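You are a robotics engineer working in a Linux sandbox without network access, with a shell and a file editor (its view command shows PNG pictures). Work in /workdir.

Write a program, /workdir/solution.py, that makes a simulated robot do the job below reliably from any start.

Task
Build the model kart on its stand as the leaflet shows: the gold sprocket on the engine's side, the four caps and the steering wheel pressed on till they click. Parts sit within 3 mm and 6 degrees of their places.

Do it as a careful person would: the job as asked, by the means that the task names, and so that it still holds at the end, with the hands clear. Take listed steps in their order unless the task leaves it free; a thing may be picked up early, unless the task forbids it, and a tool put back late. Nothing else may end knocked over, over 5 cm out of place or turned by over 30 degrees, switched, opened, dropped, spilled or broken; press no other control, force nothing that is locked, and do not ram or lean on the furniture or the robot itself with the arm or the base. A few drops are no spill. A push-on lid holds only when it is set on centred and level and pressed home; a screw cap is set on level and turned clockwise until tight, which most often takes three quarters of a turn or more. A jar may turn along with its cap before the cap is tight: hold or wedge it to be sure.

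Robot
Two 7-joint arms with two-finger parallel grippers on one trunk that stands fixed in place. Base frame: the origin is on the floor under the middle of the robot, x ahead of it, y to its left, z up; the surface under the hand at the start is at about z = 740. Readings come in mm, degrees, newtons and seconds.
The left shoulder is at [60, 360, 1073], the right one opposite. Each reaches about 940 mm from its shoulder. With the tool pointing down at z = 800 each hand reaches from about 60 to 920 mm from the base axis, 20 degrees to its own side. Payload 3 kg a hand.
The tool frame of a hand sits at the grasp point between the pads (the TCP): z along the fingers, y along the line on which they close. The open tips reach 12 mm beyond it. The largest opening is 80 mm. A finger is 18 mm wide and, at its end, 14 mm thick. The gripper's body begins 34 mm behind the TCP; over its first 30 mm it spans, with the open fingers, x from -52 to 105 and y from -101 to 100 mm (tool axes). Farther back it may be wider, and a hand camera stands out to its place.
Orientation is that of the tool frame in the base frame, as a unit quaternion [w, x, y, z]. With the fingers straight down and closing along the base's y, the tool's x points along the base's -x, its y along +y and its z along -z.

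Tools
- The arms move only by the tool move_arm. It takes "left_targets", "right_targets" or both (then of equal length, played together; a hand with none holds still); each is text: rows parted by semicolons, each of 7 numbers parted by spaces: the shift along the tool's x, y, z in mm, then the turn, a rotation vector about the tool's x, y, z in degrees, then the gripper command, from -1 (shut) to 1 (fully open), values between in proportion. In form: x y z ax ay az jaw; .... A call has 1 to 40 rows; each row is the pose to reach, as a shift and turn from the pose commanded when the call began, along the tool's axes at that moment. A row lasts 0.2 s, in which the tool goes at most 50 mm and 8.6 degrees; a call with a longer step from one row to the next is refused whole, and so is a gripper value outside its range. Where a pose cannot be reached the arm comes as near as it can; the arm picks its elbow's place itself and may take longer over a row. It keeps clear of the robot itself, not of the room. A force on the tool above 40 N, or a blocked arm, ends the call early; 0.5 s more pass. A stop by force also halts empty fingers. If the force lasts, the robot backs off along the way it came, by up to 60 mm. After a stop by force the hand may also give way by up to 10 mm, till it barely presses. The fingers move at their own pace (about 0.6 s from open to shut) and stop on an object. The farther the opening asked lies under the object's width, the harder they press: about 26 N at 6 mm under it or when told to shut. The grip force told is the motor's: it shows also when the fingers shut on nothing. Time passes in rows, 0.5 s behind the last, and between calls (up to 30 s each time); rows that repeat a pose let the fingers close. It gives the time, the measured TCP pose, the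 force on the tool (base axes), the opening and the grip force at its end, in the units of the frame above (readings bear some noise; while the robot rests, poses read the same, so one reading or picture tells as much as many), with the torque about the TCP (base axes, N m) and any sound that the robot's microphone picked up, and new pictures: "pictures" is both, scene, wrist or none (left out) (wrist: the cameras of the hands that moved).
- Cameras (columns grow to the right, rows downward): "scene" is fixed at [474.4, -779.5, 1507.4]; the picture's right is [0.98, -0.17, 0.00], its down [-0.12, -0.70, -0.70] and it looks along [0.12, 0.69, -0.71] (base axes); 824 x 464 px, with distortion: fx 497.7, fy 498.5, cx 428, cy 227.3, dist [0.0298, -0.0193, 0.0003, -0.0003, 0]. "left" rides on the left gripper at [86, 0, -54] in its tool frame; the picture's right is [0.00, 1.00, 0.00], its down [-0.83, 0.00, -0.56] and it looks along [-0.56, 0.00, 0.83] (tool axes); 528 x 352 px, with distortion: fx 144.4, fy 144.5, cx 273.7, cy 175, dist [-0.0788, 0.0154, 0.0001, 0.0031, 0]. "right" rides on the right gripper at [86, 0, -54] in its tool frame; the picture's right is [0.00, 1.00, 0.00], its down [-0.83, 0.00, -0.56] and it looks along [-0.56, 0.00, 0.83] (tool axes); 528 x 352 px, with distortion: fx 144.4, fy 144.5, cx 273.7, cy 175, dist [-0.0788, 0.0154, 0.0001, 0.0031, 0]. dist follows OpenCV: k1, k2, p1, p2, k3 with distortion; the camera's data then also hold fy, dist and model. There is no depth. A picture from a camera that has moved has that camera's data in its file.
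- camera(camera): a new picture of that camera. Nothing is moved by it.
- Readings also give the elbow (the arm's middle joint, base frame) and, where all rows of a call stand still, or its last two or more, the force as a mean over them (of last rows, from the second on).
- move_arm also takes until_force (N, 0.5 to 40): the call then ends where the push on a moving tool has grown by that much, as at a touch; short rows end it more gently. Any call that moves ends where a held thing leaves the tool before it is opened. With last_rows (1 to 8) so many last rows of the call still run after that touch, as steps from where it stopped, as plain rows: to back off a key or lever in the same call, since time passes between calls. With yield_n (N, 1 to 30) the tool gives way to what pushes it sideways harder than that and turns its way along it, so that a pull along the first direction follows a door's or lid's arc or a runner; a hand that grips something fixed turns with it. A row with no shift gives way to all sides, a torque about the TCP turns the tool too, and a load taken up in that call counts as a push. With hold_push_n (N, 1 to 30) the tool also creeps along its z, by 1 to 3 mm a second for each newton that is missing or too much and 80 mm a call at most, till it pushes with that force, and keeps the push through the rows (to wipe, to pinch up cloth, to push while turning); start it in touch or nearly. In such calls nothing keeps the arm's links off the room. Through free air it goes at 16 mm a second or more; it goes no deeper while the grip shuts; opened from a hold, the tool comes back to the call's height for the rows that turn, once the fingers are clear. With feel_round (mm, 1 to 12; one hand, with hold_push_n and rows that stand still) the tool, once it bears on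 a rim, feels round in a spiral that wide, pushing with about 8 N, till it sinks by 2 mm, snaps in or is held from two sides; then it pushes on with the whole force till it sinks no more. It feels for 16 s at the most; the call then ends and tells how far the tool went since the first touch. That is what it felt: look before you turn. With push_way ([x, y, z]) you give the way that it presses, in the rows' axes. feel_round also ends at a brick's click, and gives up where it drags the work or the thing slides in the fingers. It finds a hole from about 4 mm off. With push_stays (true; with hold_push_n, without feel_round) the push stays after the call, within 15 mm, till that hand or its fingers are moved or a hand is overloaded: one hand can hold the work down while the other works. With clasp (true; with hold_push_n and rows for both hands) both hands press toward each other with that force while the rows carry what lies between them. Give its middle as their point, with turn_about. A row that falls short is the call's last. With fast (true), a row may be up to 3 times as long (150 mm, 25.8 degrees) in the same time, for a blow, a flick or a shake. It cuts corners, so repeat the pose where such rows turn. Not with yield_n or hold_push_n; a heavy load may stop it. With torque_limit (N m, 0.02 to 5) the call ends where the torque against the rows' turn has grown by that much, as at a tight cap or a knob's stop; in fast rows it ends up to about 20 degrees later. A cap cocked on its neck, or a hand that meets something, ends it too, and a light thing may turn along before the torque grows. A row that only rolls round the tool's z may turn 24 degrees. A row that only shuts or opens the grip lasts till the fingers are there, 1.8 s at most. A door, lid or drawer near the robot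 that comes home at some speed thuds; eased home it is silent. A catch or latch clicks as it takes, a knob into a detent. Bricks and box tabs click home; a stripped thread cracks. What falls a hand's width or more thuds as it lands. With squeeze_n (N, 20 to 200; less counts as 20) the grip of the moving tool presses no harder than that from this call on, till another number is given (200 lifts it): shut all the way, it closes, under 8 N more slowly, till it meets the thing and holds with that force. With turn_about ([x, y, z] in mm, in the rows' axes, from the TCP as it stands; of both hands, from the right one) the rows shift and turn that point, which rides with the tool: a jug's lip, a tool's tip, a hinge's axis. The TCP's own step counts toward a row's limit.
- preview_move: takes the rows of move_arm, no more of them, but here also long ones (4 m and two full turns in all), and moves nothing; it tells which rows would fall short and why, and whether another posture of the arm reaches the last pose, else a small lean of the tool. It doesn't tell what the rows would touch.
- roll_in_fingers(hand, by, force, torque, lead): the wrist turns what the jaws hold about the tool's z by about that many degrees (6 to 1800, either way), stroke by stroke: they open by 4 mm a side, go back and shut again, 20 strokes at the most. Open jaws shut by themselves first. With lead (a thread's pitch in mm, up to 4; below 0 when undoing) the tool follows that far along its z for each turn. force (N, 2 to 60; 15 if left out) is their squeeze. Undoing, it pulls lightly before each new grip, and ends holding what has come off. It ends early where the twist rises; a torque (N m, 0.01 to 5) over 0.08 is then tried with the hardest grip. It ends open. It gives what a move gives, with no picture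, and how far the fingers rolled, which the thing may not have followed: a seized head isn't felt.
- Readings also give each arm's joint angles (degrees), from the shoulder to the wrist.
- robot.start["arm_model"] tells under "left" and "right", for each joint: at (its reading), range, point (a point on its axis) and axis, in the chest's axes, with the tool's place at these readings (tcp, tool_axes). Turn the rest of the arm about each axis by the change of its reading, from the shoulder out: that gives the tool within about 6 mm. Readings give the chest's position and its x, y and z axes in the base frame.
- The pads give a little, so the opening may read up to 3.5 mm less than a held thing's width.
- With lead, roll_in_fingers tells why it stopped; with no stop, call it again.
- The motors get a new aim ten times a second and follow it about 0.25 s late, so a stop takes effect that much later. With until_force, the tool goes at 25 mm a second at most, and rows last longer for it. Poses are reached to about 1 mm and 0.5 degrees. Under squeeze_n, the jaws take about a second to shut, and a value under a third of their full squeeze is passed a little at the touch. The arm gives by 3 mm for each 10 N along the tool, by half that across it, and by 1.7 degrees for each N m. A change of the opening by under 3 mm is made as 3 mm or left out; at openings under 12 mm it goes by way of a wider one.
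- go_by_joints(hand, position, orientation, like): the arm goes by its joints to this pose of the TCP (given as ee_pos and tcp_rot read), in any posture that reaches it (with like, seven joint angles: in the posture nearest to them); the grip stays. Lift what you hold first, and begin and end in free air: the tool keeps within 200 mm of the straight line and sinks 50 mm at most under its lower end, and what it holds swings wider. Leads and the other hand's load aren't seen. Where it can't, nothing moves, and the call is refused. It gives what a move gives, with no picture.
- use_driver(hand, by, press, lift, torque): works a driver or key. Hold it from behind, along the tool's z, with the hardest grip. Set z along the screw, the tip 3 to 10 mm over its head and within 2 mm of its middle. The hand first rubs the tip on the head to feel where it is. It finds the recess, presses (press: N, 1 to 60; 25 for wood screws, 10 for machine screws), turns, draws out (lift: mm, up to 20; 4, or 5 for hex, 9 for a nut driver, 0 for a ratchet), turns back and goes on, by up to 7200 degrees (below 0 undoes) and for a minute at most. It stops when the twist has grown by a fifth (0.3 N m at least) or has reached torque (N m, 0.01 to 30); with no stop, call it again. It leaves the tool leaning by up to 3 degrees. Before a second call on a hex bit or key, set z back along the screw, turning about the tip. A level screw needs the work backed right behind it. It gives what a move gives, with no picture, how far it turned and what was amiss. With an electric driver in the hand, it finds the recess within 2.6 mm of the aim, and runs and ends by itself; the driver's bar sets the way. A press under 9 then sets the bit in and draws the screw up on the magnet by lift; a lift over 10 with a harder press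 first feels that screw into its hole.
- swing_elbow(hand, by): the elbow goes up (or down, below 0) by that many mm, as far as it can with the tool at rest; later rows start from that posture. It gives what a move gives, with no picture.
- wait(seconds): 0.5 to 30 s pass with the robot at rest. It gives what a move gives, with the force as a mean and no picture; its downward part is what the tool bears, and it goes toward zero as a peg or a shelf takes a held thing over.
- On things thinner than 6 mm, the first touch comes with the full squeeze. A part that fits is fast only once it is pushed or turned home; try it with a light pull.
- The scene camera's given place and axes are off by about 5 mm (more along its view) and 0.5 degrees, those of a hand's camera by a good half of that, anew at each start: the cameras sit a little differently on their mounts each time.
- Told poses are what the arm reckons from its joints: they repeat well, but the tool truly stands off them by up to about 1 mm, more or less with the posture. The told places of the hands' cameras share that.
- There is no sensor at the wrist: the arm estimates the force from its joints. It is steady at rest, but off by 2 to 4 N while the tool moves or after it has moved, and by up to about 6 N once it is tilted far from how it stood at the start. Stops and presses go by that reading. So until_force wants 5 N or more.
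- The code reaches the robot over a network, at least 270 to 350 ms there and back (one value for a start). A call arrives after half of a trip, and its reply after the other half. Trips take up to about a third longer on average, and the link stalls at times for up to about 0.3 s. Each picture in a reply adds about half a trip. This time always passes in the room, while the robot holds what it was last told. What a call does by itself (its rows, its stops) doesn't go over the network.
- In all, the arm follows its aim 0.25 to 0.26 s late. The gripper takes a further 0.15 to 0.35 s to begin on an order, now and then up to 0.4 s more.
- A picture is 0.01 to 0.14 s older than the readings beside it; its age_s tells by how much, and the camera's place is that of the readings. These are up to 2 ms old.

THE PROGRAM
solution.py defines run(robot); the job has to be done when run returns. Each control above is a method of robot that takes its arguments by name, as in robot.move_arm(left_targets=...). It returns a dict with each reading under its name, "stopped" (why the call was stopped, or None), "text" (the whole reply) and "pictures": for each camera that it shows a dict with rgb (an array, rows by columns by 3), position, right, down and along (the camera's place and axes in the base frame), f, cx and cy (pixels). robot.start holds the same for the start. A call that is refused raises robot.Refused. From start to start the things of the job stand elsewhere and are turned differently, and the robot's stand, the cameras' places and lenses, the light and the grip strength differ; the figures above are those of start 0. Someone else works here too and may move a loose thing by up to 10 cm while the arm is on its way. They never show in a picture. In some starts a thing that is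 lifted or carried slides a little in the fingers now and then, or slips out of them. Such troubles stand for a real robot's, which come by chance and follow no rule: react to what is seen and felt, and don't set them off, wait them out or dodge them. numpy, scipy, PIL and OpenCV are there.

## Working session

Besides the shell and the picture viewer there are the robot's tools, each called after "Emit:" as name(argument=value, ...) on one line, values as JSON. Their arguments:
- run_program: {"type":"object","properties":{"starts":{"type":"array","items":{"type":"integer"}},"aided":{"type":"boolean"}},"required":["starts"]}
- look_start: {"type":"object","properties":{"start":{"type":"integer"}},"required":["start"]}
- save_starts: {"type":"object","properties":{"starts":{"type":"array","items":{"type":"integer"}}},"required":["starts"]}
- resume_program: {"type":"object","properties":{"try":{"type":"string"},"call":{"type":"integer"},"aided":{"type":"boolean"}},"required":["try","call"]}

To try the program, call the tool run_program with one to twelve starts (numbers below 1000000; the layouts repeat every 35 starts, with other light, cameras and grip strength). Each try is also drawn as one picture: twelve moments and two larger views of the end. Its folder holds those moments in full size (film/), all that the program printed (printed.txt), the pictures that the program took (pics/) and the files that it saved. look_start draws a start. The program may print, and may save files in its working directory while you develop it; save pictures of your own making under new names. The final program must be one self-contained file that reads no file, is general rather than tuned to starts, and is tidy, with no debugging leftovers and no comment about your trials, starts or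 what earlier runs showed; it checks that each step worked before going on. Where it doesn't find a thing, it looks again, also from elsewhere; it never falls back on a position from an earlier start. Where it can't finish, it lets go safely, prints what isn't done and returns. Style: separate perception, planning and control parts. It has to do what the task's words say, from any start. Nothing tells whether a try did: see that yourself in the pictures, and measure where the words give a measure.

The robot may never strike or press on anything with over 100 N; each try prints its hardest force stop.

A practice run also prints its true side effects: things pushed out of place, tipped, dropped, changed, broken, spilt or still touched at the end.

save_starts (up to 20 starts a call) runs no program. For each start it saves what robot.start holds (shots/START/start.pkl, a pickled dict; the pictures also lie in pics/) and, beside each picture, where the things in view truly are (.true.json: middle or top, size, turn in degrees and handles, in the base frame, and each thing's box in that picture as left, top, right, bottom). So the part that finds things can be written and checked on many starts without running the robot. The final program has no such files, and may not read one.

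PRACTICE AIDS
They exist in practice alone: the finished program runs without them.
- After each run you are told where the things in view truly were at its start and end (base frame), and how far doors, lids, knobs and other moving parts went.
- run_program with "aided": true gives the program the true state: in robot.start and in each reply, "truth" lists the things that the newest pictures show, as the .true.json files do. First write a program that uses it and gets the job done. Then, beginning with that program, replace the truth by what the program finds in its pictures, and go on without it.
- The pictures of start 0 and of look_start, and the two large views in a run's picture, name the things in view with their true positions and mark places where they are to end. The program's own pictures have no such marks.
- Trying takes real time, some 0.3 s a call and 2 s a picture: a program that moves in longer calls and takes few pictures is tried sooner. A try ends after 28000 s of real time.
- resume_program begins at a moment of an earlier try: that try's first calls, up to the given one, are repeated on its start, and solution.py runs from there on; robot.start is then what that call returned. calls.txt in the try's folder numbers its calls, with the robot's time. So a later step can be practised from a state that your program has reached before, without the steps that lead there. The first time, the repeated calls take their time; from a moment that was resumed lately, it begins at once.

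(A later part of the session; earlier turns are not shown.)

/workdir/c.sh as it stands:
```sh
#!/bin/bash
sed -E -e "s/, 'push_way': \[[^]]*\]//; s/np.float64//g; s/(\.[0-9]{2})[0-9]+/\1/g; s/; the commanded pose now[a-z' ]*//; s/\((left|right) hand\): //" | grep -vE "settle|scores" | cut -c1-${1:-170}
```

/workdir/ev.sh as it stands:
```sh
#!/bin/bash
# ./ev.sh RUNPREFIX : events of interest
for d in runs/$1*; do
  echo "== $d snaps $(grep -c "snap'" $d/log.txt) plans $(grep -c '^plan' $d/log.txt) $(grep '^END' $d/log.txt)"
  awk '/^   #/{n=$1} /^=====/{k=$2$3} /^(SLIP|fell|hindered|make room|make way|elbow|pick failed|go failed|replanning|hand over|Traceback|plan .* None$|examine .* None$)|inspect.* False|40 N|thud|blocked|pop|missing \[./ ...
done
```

Emit:
run_program(starts=[175,176,177,178,179,180,181,182,183], aided=true)

```text
start 175: the program ran to its end; ended at 999 s after 499 calls; force stops 0; side effects: none; picture: runs/036_start175/film.png
truly, at the start (base frame, mm): kart rear axle middle [743.0, 235.0, 770.0], turned -90.0 degrees; kart front wheel middle [829.0, -199.0, 768.0], turned 125.0 degrees; side pod middle [556.0, 118.0, 761.0], turned -90.0 degrees; kart front wheel middle [826.0, -88.0, 768.0], turned -103.0 degrees; side pod middle [555.0, -58.0, 761.0], turned -90.0 degrees; kart seat middle [848.0, 308.0, 779.0], turned -4.0 degrees; kart engine middle [732.0, 312.0, 772.0], turned -149.0 degrees; kart radiator middle [613.0, 359.0, 775.0], turned 28.0 degrees; kart silencer middle [659.0, 326.0, 766.0], turned 0.0 degrees; steering column middle [760.0, -245.0, 776.0], turned 88.0 degrees; kart fuel tank middle [811.0, -265.0, 766.0], turned -90.0 degrees; number panel middle [632.0, -301.0, 777.0], turned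 -146.0 degrees; nose cone middle [657.0, -405.0, 759.0], turned 27.0 degrees; kart rear bumper middle [745.0, 415.0, 764.0], turned -90.0 degrees; axle cap middle [521.0, 19.0, 753.0], turned 146.0 degrees; kingpin cap middle [724.0, -175.0, 756.0], turned 73.0 degrees
truly, at the end (base frame, mm): kart rear axle middle [696.0, 115.0, 781.0], turned -90.0 degrees; kart front wheel middle [757.0, -46.0, 779.0], turned -90.0 degrees; side pod middle [622.0, 37.0, 779.0], turned 90.0 degrees; kart front wheel middle [633.0, -46.0, 779.0], turned 90.0 degrees; side pod middle [769.0, 37.0, 779.0], turned -90.0 degrees; kart seat middle [695.0, 70.0, 797.0], turned -90.0 degrees; kart engine middle [655.0, 69.0, 790.0], turned -90.0 degrees; kart radiator middle [736.0, 68.0, 793.0], turned -90.0 degrees; kart silencer middle [695.0, 144.0, 784.0], turned -91.0 degrees; steering column middle [695.0, 14.0, 794.0], turned -90.0 degrees; kart fuel tank middle [695.0, -18.0, 784.0], turned -90.0 degrees; number panel middle [695.0, -52.0, 795.0], turned -91.0 degrees; nose cone middle [694.0, -90.0, 779.0], turned -90.0 degrees; kart rear bumper middle [696.0, 169.0, 782.0], turned 90.0 degrees; axle cap middle [649.0, 115.0, 792.0], turned -89.0 degrees; kingpin cap middle [743.0, -46.0, 793.0], turned -151.0 degrees
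The kart is built.

start 176: the program ran to its end; ended at 1078 s after 533 calls; force stops 0; side effects: none; picture: runs/036_start176/film.png
truly, at the start (base frame, mm): kart rear axle middle [693.0, 285.0, 770.0], turned -90.0 degrees; kart front wheel middle [750.0, -135.0, 769.0], turned -90.0 degrees; side pod middle [465.0, 245.0, 753.0], turned -82.0 degrees; kart front wheel middle [663.0, -135.0, 769.0], turned -90.0 degrees; side pod middle [506.0, -8.0, 761.0], turned -90.0 degrees; kart seat middle [761.0, 377.0, 779.0], turned -90.0 degrees; kart engine middle [687.0, 397.0, 772.0], turned 100.0 degrees; kart radiator middle [571.0, 386.0, 775.0], turned 18.0 degrees; kart silencer middle [530.0, 531.0, 748.0], turned -123.0 degrees; steering column middle [653.0, -247.0, 776.0], turned -114.0 degrees; kart fuel tank middle [757.0, -193.0, 766.0], turned -96.0 degrees; number panel middle [614.0, -192.0, 777.0], turned 147.0 degrees; nose cone middle [754.0, -283.0, 761.0], turned -104.0 degrees; kart rear bumper middle [671.0, 522.0, 760.0], turned 58.0 degrees; axle cap middle [486.0, 385.0, 756.0], turned 30.0 degrees; kingpin cap middle [758.0, -13.0, 756.0], turned -43.0 degrees
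truly, at the end (base frame, mm): kart rear axle middle [645.0, 165.0, 781.0], turned -90.0 degrees; kart front wheel middle [583.0, 4.0, 779.0], turned 90.0 degrees; side pod middle [572.0, 87.0, 779.0], turned 90.0 degrees; kart front wheel middle [707.0, 4.0, 779.0], turned -91.0 degrees; side pod middle [719.0, 87.0, 779.0], turned -90.0 degrees; kart seat middle [645.0, 121.0, 797.0], turned -90.0 degrees; kart engine middle [605.0, 119.0, 790.0], turned -90.0 degrees; kart radiator middle [686.0, 118.0, 793.0], turned -90.0 degrees; kart silencer middle [646.0, 195.0, 784.0], turned 89.0 degrees; steering column middle [645.0, 64.0, 794.0], turned -90.0 degrees; kart fuel tank middle [645.0, 31.0, 784.0], turned -90.0 degrees; number panel middle [645.0, -2.0, 795.0], turned -91.0 degrees; nose cone middle [645.0, -40.0, 779.0], turned -90.0 degrees; kart rear bumper middle [646.0, 218.0, 782.0], turned -90.0 degrees; axle cap middle [599.0, 165.0, 792.0], turned -90.0 degrees; kingpin cap middle [597.0, 4.0, 793.0], turned -111.0 degrees
The kart is built.

start 177: the program ran to its end; ended at 1055 s after 506 calls; force stops 0; side effects: none; picture: runs/036_start177/film.png
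truly, at the start (base frame, mm): kart rear axle middle [743.0, 235.0, 770.0], turned -90.0 degrees; kart front wheel middle [801.0, -143.0, 768.0], turned 14.0 degrees; side pod middle [516.0, 330.0, 753.0], turned -95.0 degrees; kart front wheel middle [743.0, -180.0, 768.0], turned 2.0 degrees; side pod middle [556.0, -58.0, 761.0], turned -90.0 degrees; kart seat middle [893.0, 304.0, 770.0], turned -168.0 degrees; kart engine middle [720.0, 323.0, 772.0], turned 12.0 degrees; kart radiator middle [812.0, 368.0, 775.0], turned -91.0 degrees; kart silencer middle [690.0, 480.0, 748.0], turned -104.0 degrees; steering column middle [700.0, -248.0, 776.0], turned -26.0 degrees; kart fuel tank middle [792.0, -285.0, 766.0], turned -137.0 degrees; number panel middle [820.0, -57.0, 777.0], turned 75.0 degrees; nose cone middle [683.0, -403.0, 758.0], turned 57.0 degrees; kart rear bumper middle [569.0, 459.0, 763.0], turned 7.0 degrees; axle cap middle [515.0, 166.0, 747.0], turned -132.0 degrees; kingpin cap middle [652.0, -307.0, 756.0], turned -147.0 degrees
truly, at the end (base frame, mm): kart rear axle middle [696.0, 114.0, 781.0], turned -90.0 degrees; kart front wheel middle [633.0, -47.0, 779.0], turned 90.0 degrees; side pod middle [621.0, 37.0, 779.0], turned 90.0 degrees; kart front wheel middle [756.0, -47.0, 779.0], turned -90.0 degrees; side pod middle [769.0, 37.0, 779.0], turned -90.0 degrees; kart seat middle [695.0, 70.0, 797.0], turned -90.0 degrees; kart engine middle [655.0, 68.0, 790.0], turned -91.0 degrees; kart radiator middle [736.0, 67.0, 793.0], turned 90.0 degrees; kart silencer middle [695.0, 144.0, 784.0], turned 91.0 degrees; steering column middle [695.0, 13.0, 794.0], turned -90.0 degrees; kart fuel tank middle [695.0, -20.0, 784.0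], turned -90.0 degrees; number panel middle [695.0, -53.0, 795.0], turned -90.0 degrees; nose cone middle [695.0, -91.0, 779.0], turned -90.0 degrees; kart rear bumper middle [694.0, 168.0, 782.0], turned -90.0 degrees; axle cap middle [649.0, 115.0, 792.0], turned 90.0 degrees; kingpin cap middle [743.0, -46.0, 793.0], turned 33.0 degrees
The kart is built.

start 178: the program ran to its end; ended at 965 s after 499 calls; force stops 0; side effects: none; picture: runs/036_start178/film.png
truly, at the start (base frame, mm): kart rear axle middle [643.0, 185.0, 770.0], turned -90.0 degrees; kart front wheel middle [691.0, -338.0, 768.0], turned -10.0 degrees; side pod middle [456.0, 68.0, 761.0], turned -90.0 degrees; kart front wheel middle [716.0, -140.0, 768.0], turned 170.0 degrees; side pod middle [455.0, -108.0, 761.0], turned -90.0 degrees; kart seat middle [727.0, 119.0, 779.0], turned 168.0 degrees; kart engine middle [604.0, 316.0, 772.0], turned -12.0 degrees; kart radiator middle [460.0, 298.0, 775.0], turned -56.0 degrees; kart silencer middle [527.0, 415.0, 756.0], turned -86.0 degrees; steering column middle [628.0, -327.0, 776.0], turned 100.0 degrees; kart fuel tank middle [737.0, -303.0, 766.0], turned -91.0 degrees; number panel middle [661.0, -200.0, 777.0], turned 139.0 degrees; nose cone middle [521.0, -433.0, 761.0], turned 165.0 degrees; kart rear bumper middle [645.0, 365.0, 764.0], turned -90.0 degrees; axle cap middle [517.0, 257.0, 756.0], turned -119.0 degrees; kingpin cap middle [611.0, -220.0, 756.0], turned 150.0 degrees
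truly, at the end (base frame, mm): kart rear axle middle [595.0, 65.0, 781.0], turned -90.0 degrees; kart front wheel middle [656.0, -97.0, 779.0], turned -90.0 degrees; side pod middle [521.0, -14.0, 779.0], turned 90.0 degrees; kart front wheel middle [533.0, -96.0, 779.0], turned 90.0 degrees; side pod middle [668.0, -13.0, 779.0], turned -90.0 degrees; kart seat middle [595.0, 20.0, 797.0], turned -90.0 degrees; kart engine middle [555.0, 18.0, 790.0], turned -90.0 degrees; kart radiator middle [635.0, 18.0, 793.0], turned -90.0 degrees; kart silencer middle [595.0, 93.0, 784.0], turned -90.0 degrees; steering column middle [595.0, -37.0, 794.0], turned -90.0 degrees; kart fuel tank middle [595.0, -69.0, 784.0], turned -91.0 degrees; number panel middle [595.0, -103.0, 795.0], turned -90.0 degrees; nose cone middle [594.0, -141.0, 779.0], turned -90.0 degrees; kart rear bumper middle [595.0, 117.0, 782.0], turned 90.0 degrees; axle cap middle [641.0, 64.0, 792.0], turned -91.0 degrees; kingpin cap middle [547.0, -97.0, 793.0], turned 106.0 degrees
The kart is built.

start 179: the program ran to its end; ended at 1433 s after 681 calls; force stops 0; side effects: none; picture: runs/036_start179/film.png
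truly, at the start (base frame, mm): kart rear axle middle [793.0, 135.0, 770.0], turned -90.0 degrees; kart front wheel middle [850.0, -285.0, 769.0], turned -90.0 degrees; side pod middle [548.0, -7.0, 753.0], turned 90.0 degrees; kart front wheel middle [847.0, -227.0, 768.0], turned -103.0 degrees; side pod middle [605.0, -158.0, 761.0], turned -90.0 degrees; kart seat middle [932.0, 210.0, 773.0], turned -104.0 degrees; kart engine middle [829.0, 259.0, 772.0], turned 162.0 degrees; kart radiator middle [787.0, 386.0, 753.0], turned 173.0 degrees; kart silencer middle [733.0, 255.0, 766.0], turned -12.0 degrees; steering column middle [781.0, -336.0, 776.0], turned -70.0 degrees; kart fuel tank middle [884.0, -362.0, 766.0], turned 94.0 degrees; number panel middle [715.0, -333.0, 777.0], turned 86.0 degrees; nose cone middle [784.0, -520.0, 752.0], turned 61.0 degrees; kart rear bumper middle [795.0, 315.0, 764.0], turned -90.0 degrees; axle cap middle [583.0, 132.0, 756.0], turned 79.0 degrees; kingpin cap middle [807.0, -277.0, 756.0], turned 102.0 degrees
truly, at the end (base frame, mm): kart rear axle middle [745.0, 15.0, 781.0], turned -90.0 degrees; kart front wheel middle [683.0, -147.0, 779.0], turned -90.0 degrees; side pod middle [671.0, -64.0, 779.0], turned 90.0 degrees; kart front wheel middle [807.0, -147.0, 779.0], turned -90.0 degrees; side pod middle [818.0, -64.0, 779.0], turned -90.0 degrees; kart seat middle [745.0, -31.0, 797.0], turned -90.0 degrees; kart engine middle [705.0, -32.0, 790.0], turned -90.0 degrees; kart radiator middle [785.0, -33.0, 793.0], turned -90.0 degrees; kart silencer middle [745.0, 43.0, 784.0], turned 91.0 degrees; steering column middle [745.0, -87.0, 794.0], turned -90.0 degrees; kart fuel tank middle [745.0, -119.0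, 784.0], turned 91.0 degrees; number panel middle [745.0, -153.0, 795.0], turned -90.0 degrees; nose cone middle [745.0, -191.0, 779.0], turned -90.0 degrees; kart rear bumper middle [744.0, 68.0, 782.0], turned -90.0 degrees; axle cap middle [791.0, 14.0, 792.0], turned 90.0 degrees; kingpin cap middle [697.0, -147.0, 793.0], turned 86.0 degrees
The kart is built.

start 180: the program ran to its end; ended at 1145 s after 525 calls; force stops 0; side effects: none; picture: runs/036_start180/film.png
truly, at the start (base frame, mm): kart rear axle middle [693.0, 135.0, 770.0], turned -90.0 degrees; kart front wheel middle [740.0, -249.0, 768.0], turned -111.0 degrees; side pod middle [506.0, 18.0, 761.0], turned -90.0 degrees; kart front wheel middle [663.0, -285.0, 769.0], turned -90.0 degrees; side pod middle [775.0, -157.0, 761.0], turned 106.0 degrees; kart seat middle [761.0, 227.0, 779.0], turned -90.0 degrees; kart engine middle [705.0, 203.0, 772.0], turned 73.0 degrees; kart radiator middle [825.0, 271.0, 765.0], turned -4.0 degrees; kart silencer middle [580.0, 208.0, 766.0], turned -32.0 degrees; steering column middle [700.0, -418.0, 776.0], turned 36.0 degrees; kart fuel tank middle [761.0, -365.0, 766.0], turned -90.0 degrees; number panel middle [599.0, -395.0, 777.0], turned -2.0 degrees; nose cone middle [711.0, -525.0, 752.0], turned -117.0 degrees; kart rear bumper middle [641.0, 332.0, 764.0], turned 69.0 degrees; axle cap middle [468.0, 120.0, 752.0], turned 161.0 degrees; kingpin cap middle [635.0, -332.0, 756.0], turned 62.0 degrees
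truly, at the end (base frame, mm): kart rear axle middle [646.0, 14.0, 781.0], turned -90.0 degrees; kart front wheel middle [707.0, -147.0, 779.0], turned -90.0 degrees; side pod middle [571.0, -63.0, 779.0], turned 90.0 degrees; kart front wheel middle [583.0, -146.0, 779.0], turned 90.0 degrees; side pod middle [718.0, -63.0, 779.0], turned -90.0 degrees; kart seat middle [645.0, -30.0, 797.0], turned -90.0 degrees; kart engine middle [605.0, -31.0, 790.0], turned -90.0 degrees; kart radiator middle [686.0, -33.0, 793.0], turned -90.0 degrees; kart silencer middle [644.0, 44.0, 784.0], turned 90.0 degrees; steering column middle [645.0, -87.0, 794.0], turned -90.0 degrees; kart fuel tank middle [645.0, -120.0, 784.0], turned -90.0 degrees; number panel middle [645.0, -152.0, 795.0], turned -90.0 degrees; nose cone middle [645.0, -191.0, 779.0], turned -90.0 degrees; kart rear bumper middle [644.0, 68.0, 782.0], turned -90.0 degrees; axle cap middle [599.0, 15.0, 792.0], turned 89.0 degrees; kingpin cap middle [693.0, -146.0, 793.0], turned 77.0 degrees
The kart is built.

start 181: the program ran to its end; ended at 1096 s after 553 calls; force stops 0; side effects: none; picture: runs/036_start181/film.png
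truly, at the start (base frame, mm): kart rear axle middle [693.0, 185.0, 770.0], turned -90.0 degrees; kart front wheel middle [788.0, -201.0, 768.0], turned 144.0 degrees; side pod middle [506.0, 68.0, 761.0], turned -90.0 degrees; kart front wheel middle [705.0, -272.0, 768.0], turned 13.0 degrees; side pod middle [505.0, -108.0, 761.0], turned -90.0 degrees; kart seat middle [794.0, 274.0, 779.0], turned 96.0 degrees; kart engine middle [643.0, 258.0, 772.0], turned 92.0 degrees; kart radiator middle [761.0, 451.0, 747.0], turned -63.0 degrees; kart silencer middle [447.0, 387.0, 748.0], turned 153.0 degrees; steering column middle [706.0, -350.0, 776.0], turned 126.0 degrees; kart fuel tank middle [665.0, -172.0, 766.0], turned -61.0 degrees; number panel middle [609.0, -281.0, 777.0], turned 166.0 degrees; nose cone middle [713.0, -459.0, 758.0], turned -26.0 degrees; kart rear bumper middle [619.0, 415.0, 760.0], turned 59.0 degrees; axle cap middle [476.0, 313.0, 755.0], turned 151.0 degrees; kingpin cap middle [584.0, -345.0, 756.0], turned 36.0 degrees
truly, at the end (base frame, mm): kart rear axle middle [645.0, 65.0, 781.0], turned -90.0 degrees; kart front wheel middle [707.0, -97.0, 779.0], turned -90.0 degrees; side pod middle [572.0, -14.0, 779.0], turned 90.0 degrees; kart front wheel middle [583.0, -96.0, 779.0], turned 89.0 degrees; side pod middle [718.0, -14.0, 779.0], turned -90.0 degrees; kart seat middle [645.0, 19.0, 797.0], turned -90.0 degrees; kart engine middle [606.0, 19.0, 790.0], turned -90.0 degrees; kart radiator middle [686.0, 17.0, 793.0], turned 90.0 degrees; kart silencer middle [646.0, 94.0, 784.0], turned -90.0 degrees; steering column middle [645.0, -37.0, 794.0], turned -90.0 degrees; kart fuel tank middle [645.0, -70.0, 784.0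], turned -90.0 degrees; number panel middle [645.0, -103.0, 795.0], turned -90.0 degrees; nose cone middle [644.0, -141.0, 779.0], turned -90.0 degrees; kart rear bumper middle [646.0, 117.0, 782.0], turned -90.0 degrees; axle cap middle [599.0, 65.0, 792.0], turned -90.0 degrees; kingpin cap middle [597.0, -96.0, 793.0], turned 20.0 degrees
The kart is built.

start 182: the program ran to its end; ended at 1034 s after 524 calls; force stops 0; side effects: none; picture: runs/036_start182/film.png
truly, at the start (base frame, mm): kart rear axle middle [693.0, 185.0, 770.0], turned -90.0 degrees; kart front wheel middle [775.0, -265.0, 768.0], turned -145.0 degrees; side pod middle [464.0, 215.0, 753.0], turned -82.0 degrees; kart front wheel middle [689.0, -250.0, 768.0], turned -158.0 degrees; side pod middle [505.0, -108.0, 761.0], turned -90.0 degrees; kart seat middle [838.0, 288.0, 769.0], turned 25.0 degrees; kart engine middle [662.0, 325.0, 772.0], turned -160.0 degrees; kart radiator middle [770.0, 397.0, 775.0], turned 175.0 degrees; kart silencer middle [666.0, 417.0, 756.0], turned 126.0 degrees; steering column middle [691.0, -348.0, 776.0], turned -161.0 degrees; kart fuel tank middle [615.0, -341.0, 766.0], turned 121.0 degrees; number panel middle [608.0, -284.0, 777.0], turned -23.0 degrees; nose cone middle [628.0, -464.0, 757.0], turned 14.0 degrees; kart rear bumper middle [595.0, 352.0, 764.0], turned -2.0 degrees; axle cap middle [483.0, 394.0, 756.0], turned -18.0 degrees; kingpin cap middle [733.0, -139.0, 756.0], turned -121.0 degrees
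truly, at the end (base frame, mm): kart rear axle middle [645.0, 65.0, 781.0], turned -90.0 degrees; kart front wheel middle [584.0, -96.0, 779.0], turned 90.0 degrees; side pod middle [572.0, -14.0, 779.0], turned 90.0 degrees; kart front wheel middle [707.0, -96.0, 779.0], turned -90.0 degrees; side pod middle [719.0, -13.0, 779.0], turned -90.0 degrees; kart seat middle [645.0, 19.0, 797.0], turned -90.0 degrees; kart engine middle [605.0, 18.0, 790.0], turned -89.0 degrees; kart radiator middle [686.0, 18.0, 793.0], turned -90.0 degrees; kart silencer middle [645.0, 93.0, 784.0], turned 90.0 degrees; steering column middle [645.0, -37.0, 794.0], turned -89.0 degrees; kart fuel tank middle [646.0, -70.0, 784.0], turned 90.0 degrees; number panel middle [646.0, -103.0, 795.0], turned -90.0 degrees; nose cone middle [645.0, -141.0, 779.0], turned -89.0 degrees; kart rear bumper middle [645.0, 117.0, 782.0], turned 91.0 degrees; axle cap middle [691.0, 65.0, 792.0], turned -89.0 degrees; kingpin cap middle [598.0, -97.0, 793.0], turned 73.0 degrees
The kart is built.

start 183: the program ran to its end; ended at 1177 s after 550 calls; force stops 0; side effects: none; picture: runs/036_start183/film.png
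truly, at the start (base frame, mm): kart rear axle middle [793.0, 85.0, 770.0], turned -90.0 degrees; kart front wheel middle [850.0, -335.0, 769.0], turned -90.0 degrees; side pod middle [567.0, 131.0, 753.0], turned -98.0 degrees; kart front wheel middle [874.0, -262.0, 768.0], turned -122.0 degrees; side pod middle [605.0, -208.0, 761.0], turned -90.0 degrees; kart seat middle [861.0, 177.0, 779.0], turned -90.0 degrees; kart engine middle [771.0, 149.0, 772.0], turned 86.0 degrees; kart radiator middle [655.0, 331.0, 747.0], turned -100.0 degrees; kart silencer middle [690.0, 203.0, 766.0], turned 141.0 degrees; steering column middle [817.0, -410.0, 776.0], turned 60.0 degrees; kart fuel tank middle [869.0, -399.0, 766.0], turned 171.0 degrees; number panel middle [733.0, -419.0, 777.0], turned -29.0 degrees; nose cone middle [722.0, -555.0, 759.0], turned 29.0 degrees; kart rear bumper middle [768.0, 297.0, 764.0], turned 73.0 degrees; axle cap middle [563.0, -174.0, 747.0], turned -93.0 degrees; kingpin cap middle [808.0, -268.0, 756.0], turned -49.0 degrees
truly, at the end (base frame, mm): kart rear axle middle [745.0, -35.0, 781.0], turned -90.0 degrees; kart front wheel middle [807.0, -197.0, 779.0], turned -90.0 degrees; side pod middle [671.0, -114.0, 779.0], turned 90.0 degrees; kart front wheel middle [683.0, -196.0, 779.0], turned 90.0 degrees; side pod middle [819.0, -113.0, 779.0], turned -90.0 degrees; kart seat middle [745.0, -80.0, 797.0], turned -89.0 degrees; kart engine middle [705.0, -82.0, 790.0], turned -90.0 degrees; kart radiator middle [786.0, -82.0, 793.0], turned -90.0 degrees; kart silencer middle [744.0, -7.0, 784.0], turned -90.0 degrees; steering column middle [745.0, -137.0, 794.0], turned -90.0 degrees; kart fuel tank middle [745.0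, -170.0, 784.0], turned 90.0 degrees; number panel middle [745.0, -203.0, 795.0], turned -90.0 degrees; nose cone middle [745.0, -241.0, 779.0], turned -90.0 degrees; kart rear bumper middle [745.0, 17.0, 782.0], turned -90.0 degrees; axle cap middle [791.0, -35.0, 792.0], turned 90.0 degrees; kingpin cap middle [793.0, -196.0, 793.0], turned -63.0 degrees
The kart is built.
```

```bash
cd /workdir && export OMP_NUM_THREADS=1 OPENBLAS_NUM_THREADS=1 && cat > sum.sh <<'E'
#!/bin/bash
# sum.sh PREFIX: one line per run + gold check + unusual events
python endpics.py $1
for d in runs/$1*; do echo ${d:5} snaps $(grep -o "snap" $d/log.txt | wc -l) pops $(grep -o "'pop" $d/log.txt | wc -l) slips $(grep -c "^SLIP" $d/log.txt) leant $(grep -c leant $d/log.txt) pickfail $(grep -c "pick failed" $d/log.txt) plans $(grep -c "^plan" $d/log.txt) 40N $(grep -c "40 N" $d/log.txt); done
./ev.sh $1 130 14 | grep -vE "elbow|fueltank inspect|missing \[\]|make way|regrasp|SLIP|fell|^==.*plans (19|20) "
E
chmod +x sum.sh; ./sum.sh 036
```

```text
gold pixels [engine side, radiator side] 175:[784   0] 176:[366   0] 177:[391   0] 178:[440   0] 179:[271   0] 180:[367   0] 181:[362   0] 182:[81  0] 183:[148   0]
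036_start175 snaps 5 pops 0 slips 0 leant 0 pickfail 0 plans 19 40N 0
036_start176 snaps 5 pops 0 slips 1 leant 0 pickfail 0 plans 22 40N 0
036_start177 snaps 5 pops 0 slips 0 leant 0 pickfail 0 plans 20 40N 0
036_start178 snaps 5 pops 0 slips 0 leant 0 pickfail 0 plans 19 40N 0
036_start179 snaps 5 pops 0 slips 3 leant 0 pickfail 2 plans 28 40N 0
036_start180 snaps 5 pops 0 slips 2 leant 0 pickfail 0 plans 20 40N 0
036_start181 snaps 5 pops 0 slips 0 leant 0 pickfail 0 plans 21 40N 0
036_start182 snaps 5 pops 0 slips 0 leant 0 pickfail 0 plans 20 40N 0
036_start183 snaps 5 pops 0 slips 1 leant 0 pickfail 0 plans 22 40N 0
== runs/036_start176 snaps 5 plans 22 END real 760 cpu 98
== runs/036_start179 snaps 5 plans 28 END real 942 cpu 139
#172 frontwheel pick failed 27.7 14.00
#205 frontwheel pick failed 28.5 14.00
#331 silencer replanning 3.12 0.45
== runs/036_start181 snaps 5 plans 21 END real 752 cpu 105
== runs/036_start183 snaps 5 plans 22 END real 766 cpu 100
```

```bash
cd /workdir; awk '/===== front wheel/{n++} n==1||n==2' runs/036_start179/log.txt | awk '/===== kingpin/{exit} {print}' | grep -vE "settle|^   #.* pic|^   #.* move . [0-9]*r  -> .*[0-9] *$|^chassis|^aim|^reach" | cut -c1-175 | head -60
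```

```text
===== front wheel
examine front wheel (1.17, array([0.4, 1.6]), 'at 850.0 -285.1 767.6 yaw -91 tilt 0 TRUE wheel [0.  0.1 1.4] yaw -90.0 tilt 3')
plan front wheel ('right', True, False, 1.0, 14.002681823614694, 28.002681823614694, 25.002681823614694, '[836.4 -284.8 776.0 | -180.0 2.3 0.0]', '[-0.0 -0.0 15.4 | -127.3 -12
confirm [0.2 -0.4 0.0 | -1.1 0.1 0.4] 0.48 [0.1 -0.1 -0.1 | -0.1 0.0 0.2] 0.48 at 849.9 -285.2 767.4 yaw -91 tilt 0 TRUE wheel [0.1 0.2 1.6] yaw -90.0 tilt 3
   #156 t306 move r 8r {'until_force': 7.0} -> [837.1, -284.9, 775.6] F[0.1, 1.5, 0.2] w27.7  
grip 13.7 14.002681823614694
   #158 t310 move r 5r {'until_force': 14.0} -> [835.7, -284.3, 791.3] F[-0.2, 2.7, -0.7] w13.7  
   #159 t311 move r 2r  -> [836.7, -284.5, 819.0] F[-0.5, 1.6, 0.8] w0.0 row 2 (right hand): the held thing left the tool; the commanded pose i 
SLIP
fell at 849.4 -284.9 810.9 yaw -91 tilt 1
examine front wheel (1.38, array([ 22.4, 119.7]), 'at 871.3 -289.4 770.4 yaw -1 tilt 90 TRUE wheel [ 0.7  0.4 -0.4] yaw -90.0 tilt 90')
examine front wheel (1.21, array([ 0.5, 89.3]), 'at 871.3 -289.3 769.9 yaw -91 tilt 90 TRUE wheel [0.7 0.3 0.1] yaw -90.0 tilt 90')
plan front wheel ('right', False, False, 4.9, 14.001949698991666, 28.001949698991666, 44.001949698991666, '[869.3 -289.2 786.2 | 1.8 142.5 -0.6]', '[0.0 -2.7 4.9 | -41.0 41.0 
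confirm [-0.3 0.0 0.8 | 0.3 0.2 -0.3] 0.41 [-0.1 0.1 0.0 | 0.0 0.4 -0.1] 0.52 at 871.4 -289.2 769.8 yaw -92 tilt 90 TRUE wheel [0.6 0.2 0.2] yaw -90.0 tilt 90
   #172 t337 move r 8r {'until_force': 7.0} -> [870.1, -289.3, 787.7] F[1.3, -1.3, 3.2] w27.7  
pick failed 27.7 14.001949698991666
examine front wheel (1.26, array([0.1, 0.1]), 'at 847.0 -227.4 767.1 yaw -103 tilt 0 TRUE wheel [-0.   0.4  0.9] yaw -103.0 tilt 0')
plan front wheel ('right', True, False, 1.1, 14.002681823614694, 28.002681823614694, 25.002681823614694, '[833.8 -224.3 775.5 | -178.8 20.7 -0.0]', '[-0.0 -0.0 15.4 | -127.3 -
confirm [0.3 -0.3 -0.9 | 1.0 -0.3 0.1] 0.55 [0.1 -0.1 -0.2 | 0.0 -0.0 -0.1] 0.57 at 846.9 -227.5 766.9 yaw -103 tilt 0 TRUE wheel [0.1 0.5 1.1] yaw -103.0 tilt 0
   #181 t356 move r 8r {'until_force': 7.0} -> [833.9, -223.7, 775.3] F[-0.6, -0.1, 0.3] w28.5  
grip 13.7 14.002681823614694
   #183 t359 move r 5r {'until_force': 14.0} -> [833.8, -224.1, 791.2] F[-2.2, 2.4, -1.8] w13.7  
in hand [-0.5 -0.1 0.5 | -0.1 1.7 0.2] 0.98 at 846.0 -226.9 806.0 yaw -103 tilt 2 TRUE wheel [ 1.  -0.1  1. ] yaw -103.0 tilt 1
in hand [-0.2 -0.0 -0.0 | -0.0 0.6 -0.0] 0.95 at 806.7 -147.0 821.1 yaw -90 tilt 0 TRUE wheel [1.3 0.  0.9] yaw -90.0 tilt 2
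   #188 t365 move r 6r {'until_force': 10.5} -> [794.6, -145.8, 812.0] F[1.2, 0.3, 1.9] w13.7  
in hand [-0.1 0.0 -0.0 | -0.1 1.7 0.1] 0.91 at 807.4 -145.6 803.1 yaw -90 tilt 2 TRUE wheel [ 0.6 -0.4  0.9] yaw -90.0 tilt 2
   #190 t367 move r 2r {'until_force': 7.0} -> [793.4, -146.0, 809.7] F[-2.3, 1.5, 0.0] w13.7  
   #191 t374 move r 31r {'until_force': 7.0} -> [794.0, -146.0, 786.6] F[1.0, 0.8, 1.3] w13.7 row 28 (right hand): TOUCH; the commanded pose now lies on the row's l 
down [0.1 0.4 0.2]
inspect front wheel 1 [0.1 -0.1 -0.6 | -1.9 1.3 0.5] 1.04 True at 806.2 -146.3 777.1 yaw -90 tilt 2 TRUE wheel [0.8 0.3 0.9] yaw -90.0 tilt 4
== checkpoint 194 fitted 4 real 298 cpu 45 MB 442
===== front wheel
make way? side pod 1.0
examine front wheel (1.31, array([0.3, 0.4]), 'at 871.6 -289.2 770.1 yaw -91 tilt 90 TRUE wheel [ 0.4  0.2 -0.1] yaw -90.0 tilt 90')
examine front wheel (1.23, array([0.2, 0.7]), 'at 871.5 -289.1 769.9 yaw -90 tilt 90 TRUE wheel [0.5 0.1 0.1] yaw -90.0 tilt 90')
plan front wheel ('right', False, False, 4.8, 14.001949698991666, 28.001949698991666, 44.001949698991666, '[869.5 -289.1 786.2 | 0.4 142.5 -0.1]', '[0.0 -2.7 4.9 | -41.0 41.0 
confirm [-0.1 -0.0 1.3 | -0.7 0.0 -0.3] 0.52 [0.0 0.0 0.0 | -0.0 0.1 -0.0] 0.54 at 871.6 -289.1 769.8 yaw -90 tilt 90 TRUE wheel [0.4 0.1 0.2] yaw -90.0 tilt 90
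   #205 t402 move r 8r {'until_force': 7.0} -> [869.2, -289.0, 787.7] F[1.5, -0.4, 4.8] w28.5  
pick failed 28.5 14.001949698991666
make way? side pod 1.0
examine front wheel (1.31, array([0.2, 0.7]), 'at 871.7 -288.9 770.0 yaw 90 tilt 90 TRUE wheel [ 0.3 -0.1 -0. ] yaw -90.0 tilt 90')
examine front wheel (1.2, array([0.1, 9. ]), 'at 871.6 -289.0 770.1 yaw -99 tilt 90 TRUE wheel [ 0.4  0.  -0.1] yaw -90.0 tilt 90')
plan front wheel ('right', False, False, 4.1, 14.002928878246166, 28.002928878246166, 44.002928878246166, '[864.0 -287.9 785.8 | 157.7 -11.9 77.7]', '[0.0 -2.1 -0.7 | -29.4 -2
confirm [0.6 -1.4 0.4 | 0.2 0.2 0.8] 0.52 [0.3 0.3 0.0 | -0.0 -1.9 -0.0] 0.52 at 871.6 -289.1 769.8 yaw -97 tilt 90 TRUE wheel [0.4 0.1 0.2] yaw -90.0 tilt 90
   #218 t437 move r 8r {'until_force': 7.0} -> [863.7, -287.8, 784.7] F[-1.1, -0.2, -0.7] w28.5  
grip 13.7 14.002928878246166
   #220 t441 move r 6r {'until_force': 14.0} -> [863.6, -288.0, 800.9] F[0.1, 0.8, 0.0] w13.7  
in hand [1.0 0.0 -0.7 | 0.1 0.0 0.1] 1.04 at 873.0 -289.1 811.7 yaw -97 tilt 90 TRUE wheel [ 0.   0.1 -0.7] yaw -98.0 tilt 90
   #224 t450 move r 6r {'until_force': 7.0} -> [610.5, 114.1, 780.1] F[-0.1, 2.3, 0.4] w13.7  
   #225 t452 move r 8r {'until_force': 7.0} -> [609.7, 114.6, 775.3] F[-0.6, 1.5, 1.8] w13.7  
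make way? side pod 1.0
elbow right [  37.   48.    2.   93.   65.   31. -108.] [ -0.  60.  43.  99.  -3.  15. -68.] [364.0, -304.9, 1178.9]
   #228 t459 swin r 1r {'hand': 'right', 'by': 300} -> [610.6, 114.7, 798.9] F[-0.4, 1.5, 0.0] w43.7  {'right hand out of reach, approached as far as the arm can': 'row 1'}
      now [ 17.  51.  26.  96.  39.  20. -95.] [330.0, -242.0, 1214.0]
examine front wheel (1.27, array([0.7, 0.6]), 'at 609.7 128.7 767.2 yaw 0 tilt 0 TRUE wheel [0.3 0.3 0.8] yaw -180.0 tilt 180')
examine front wheel (1.26, array([0.3, 0.3]), 'at 609.8 128.7 767.0 yaw 0 tilt 0 TRUE wheel [0.2 0.3 1. ] yaw -180.0 tilt 180')
plan front wheel ('right', True, False, 1.0, 41.20061217419425, 55.20061217419425, 52.20061217419425, '[612.3 128.7 775.4 | -0.3 180.0 -0.0]', '[2.5 13.6 15.4 | 0.0 -180.0 -0.
confirm [0.6 0.2 -0.6 | -0.2 -0.1 0.3] 0.56 [0.1 0.1 -0.2 | -0.0 -0.0 0.3] 0.61 at 609.8 128.7 766.8 yaw 0 tilt 0 TRUE wheel [0.2 0.3 1.2] yaw -180.0 tilt 180
   #239 t486 move r 8r {'until_force': 7.0} -> [612.1, 129.8, 774.9] F[-0.2, 0.2, 0.6] w54.6  
   #240 t487 move r 2r {'until_force': 7.0} -> [612.5, 128.2, 775.0] F[0.5, 0.3, 2.2] w54.6  
```

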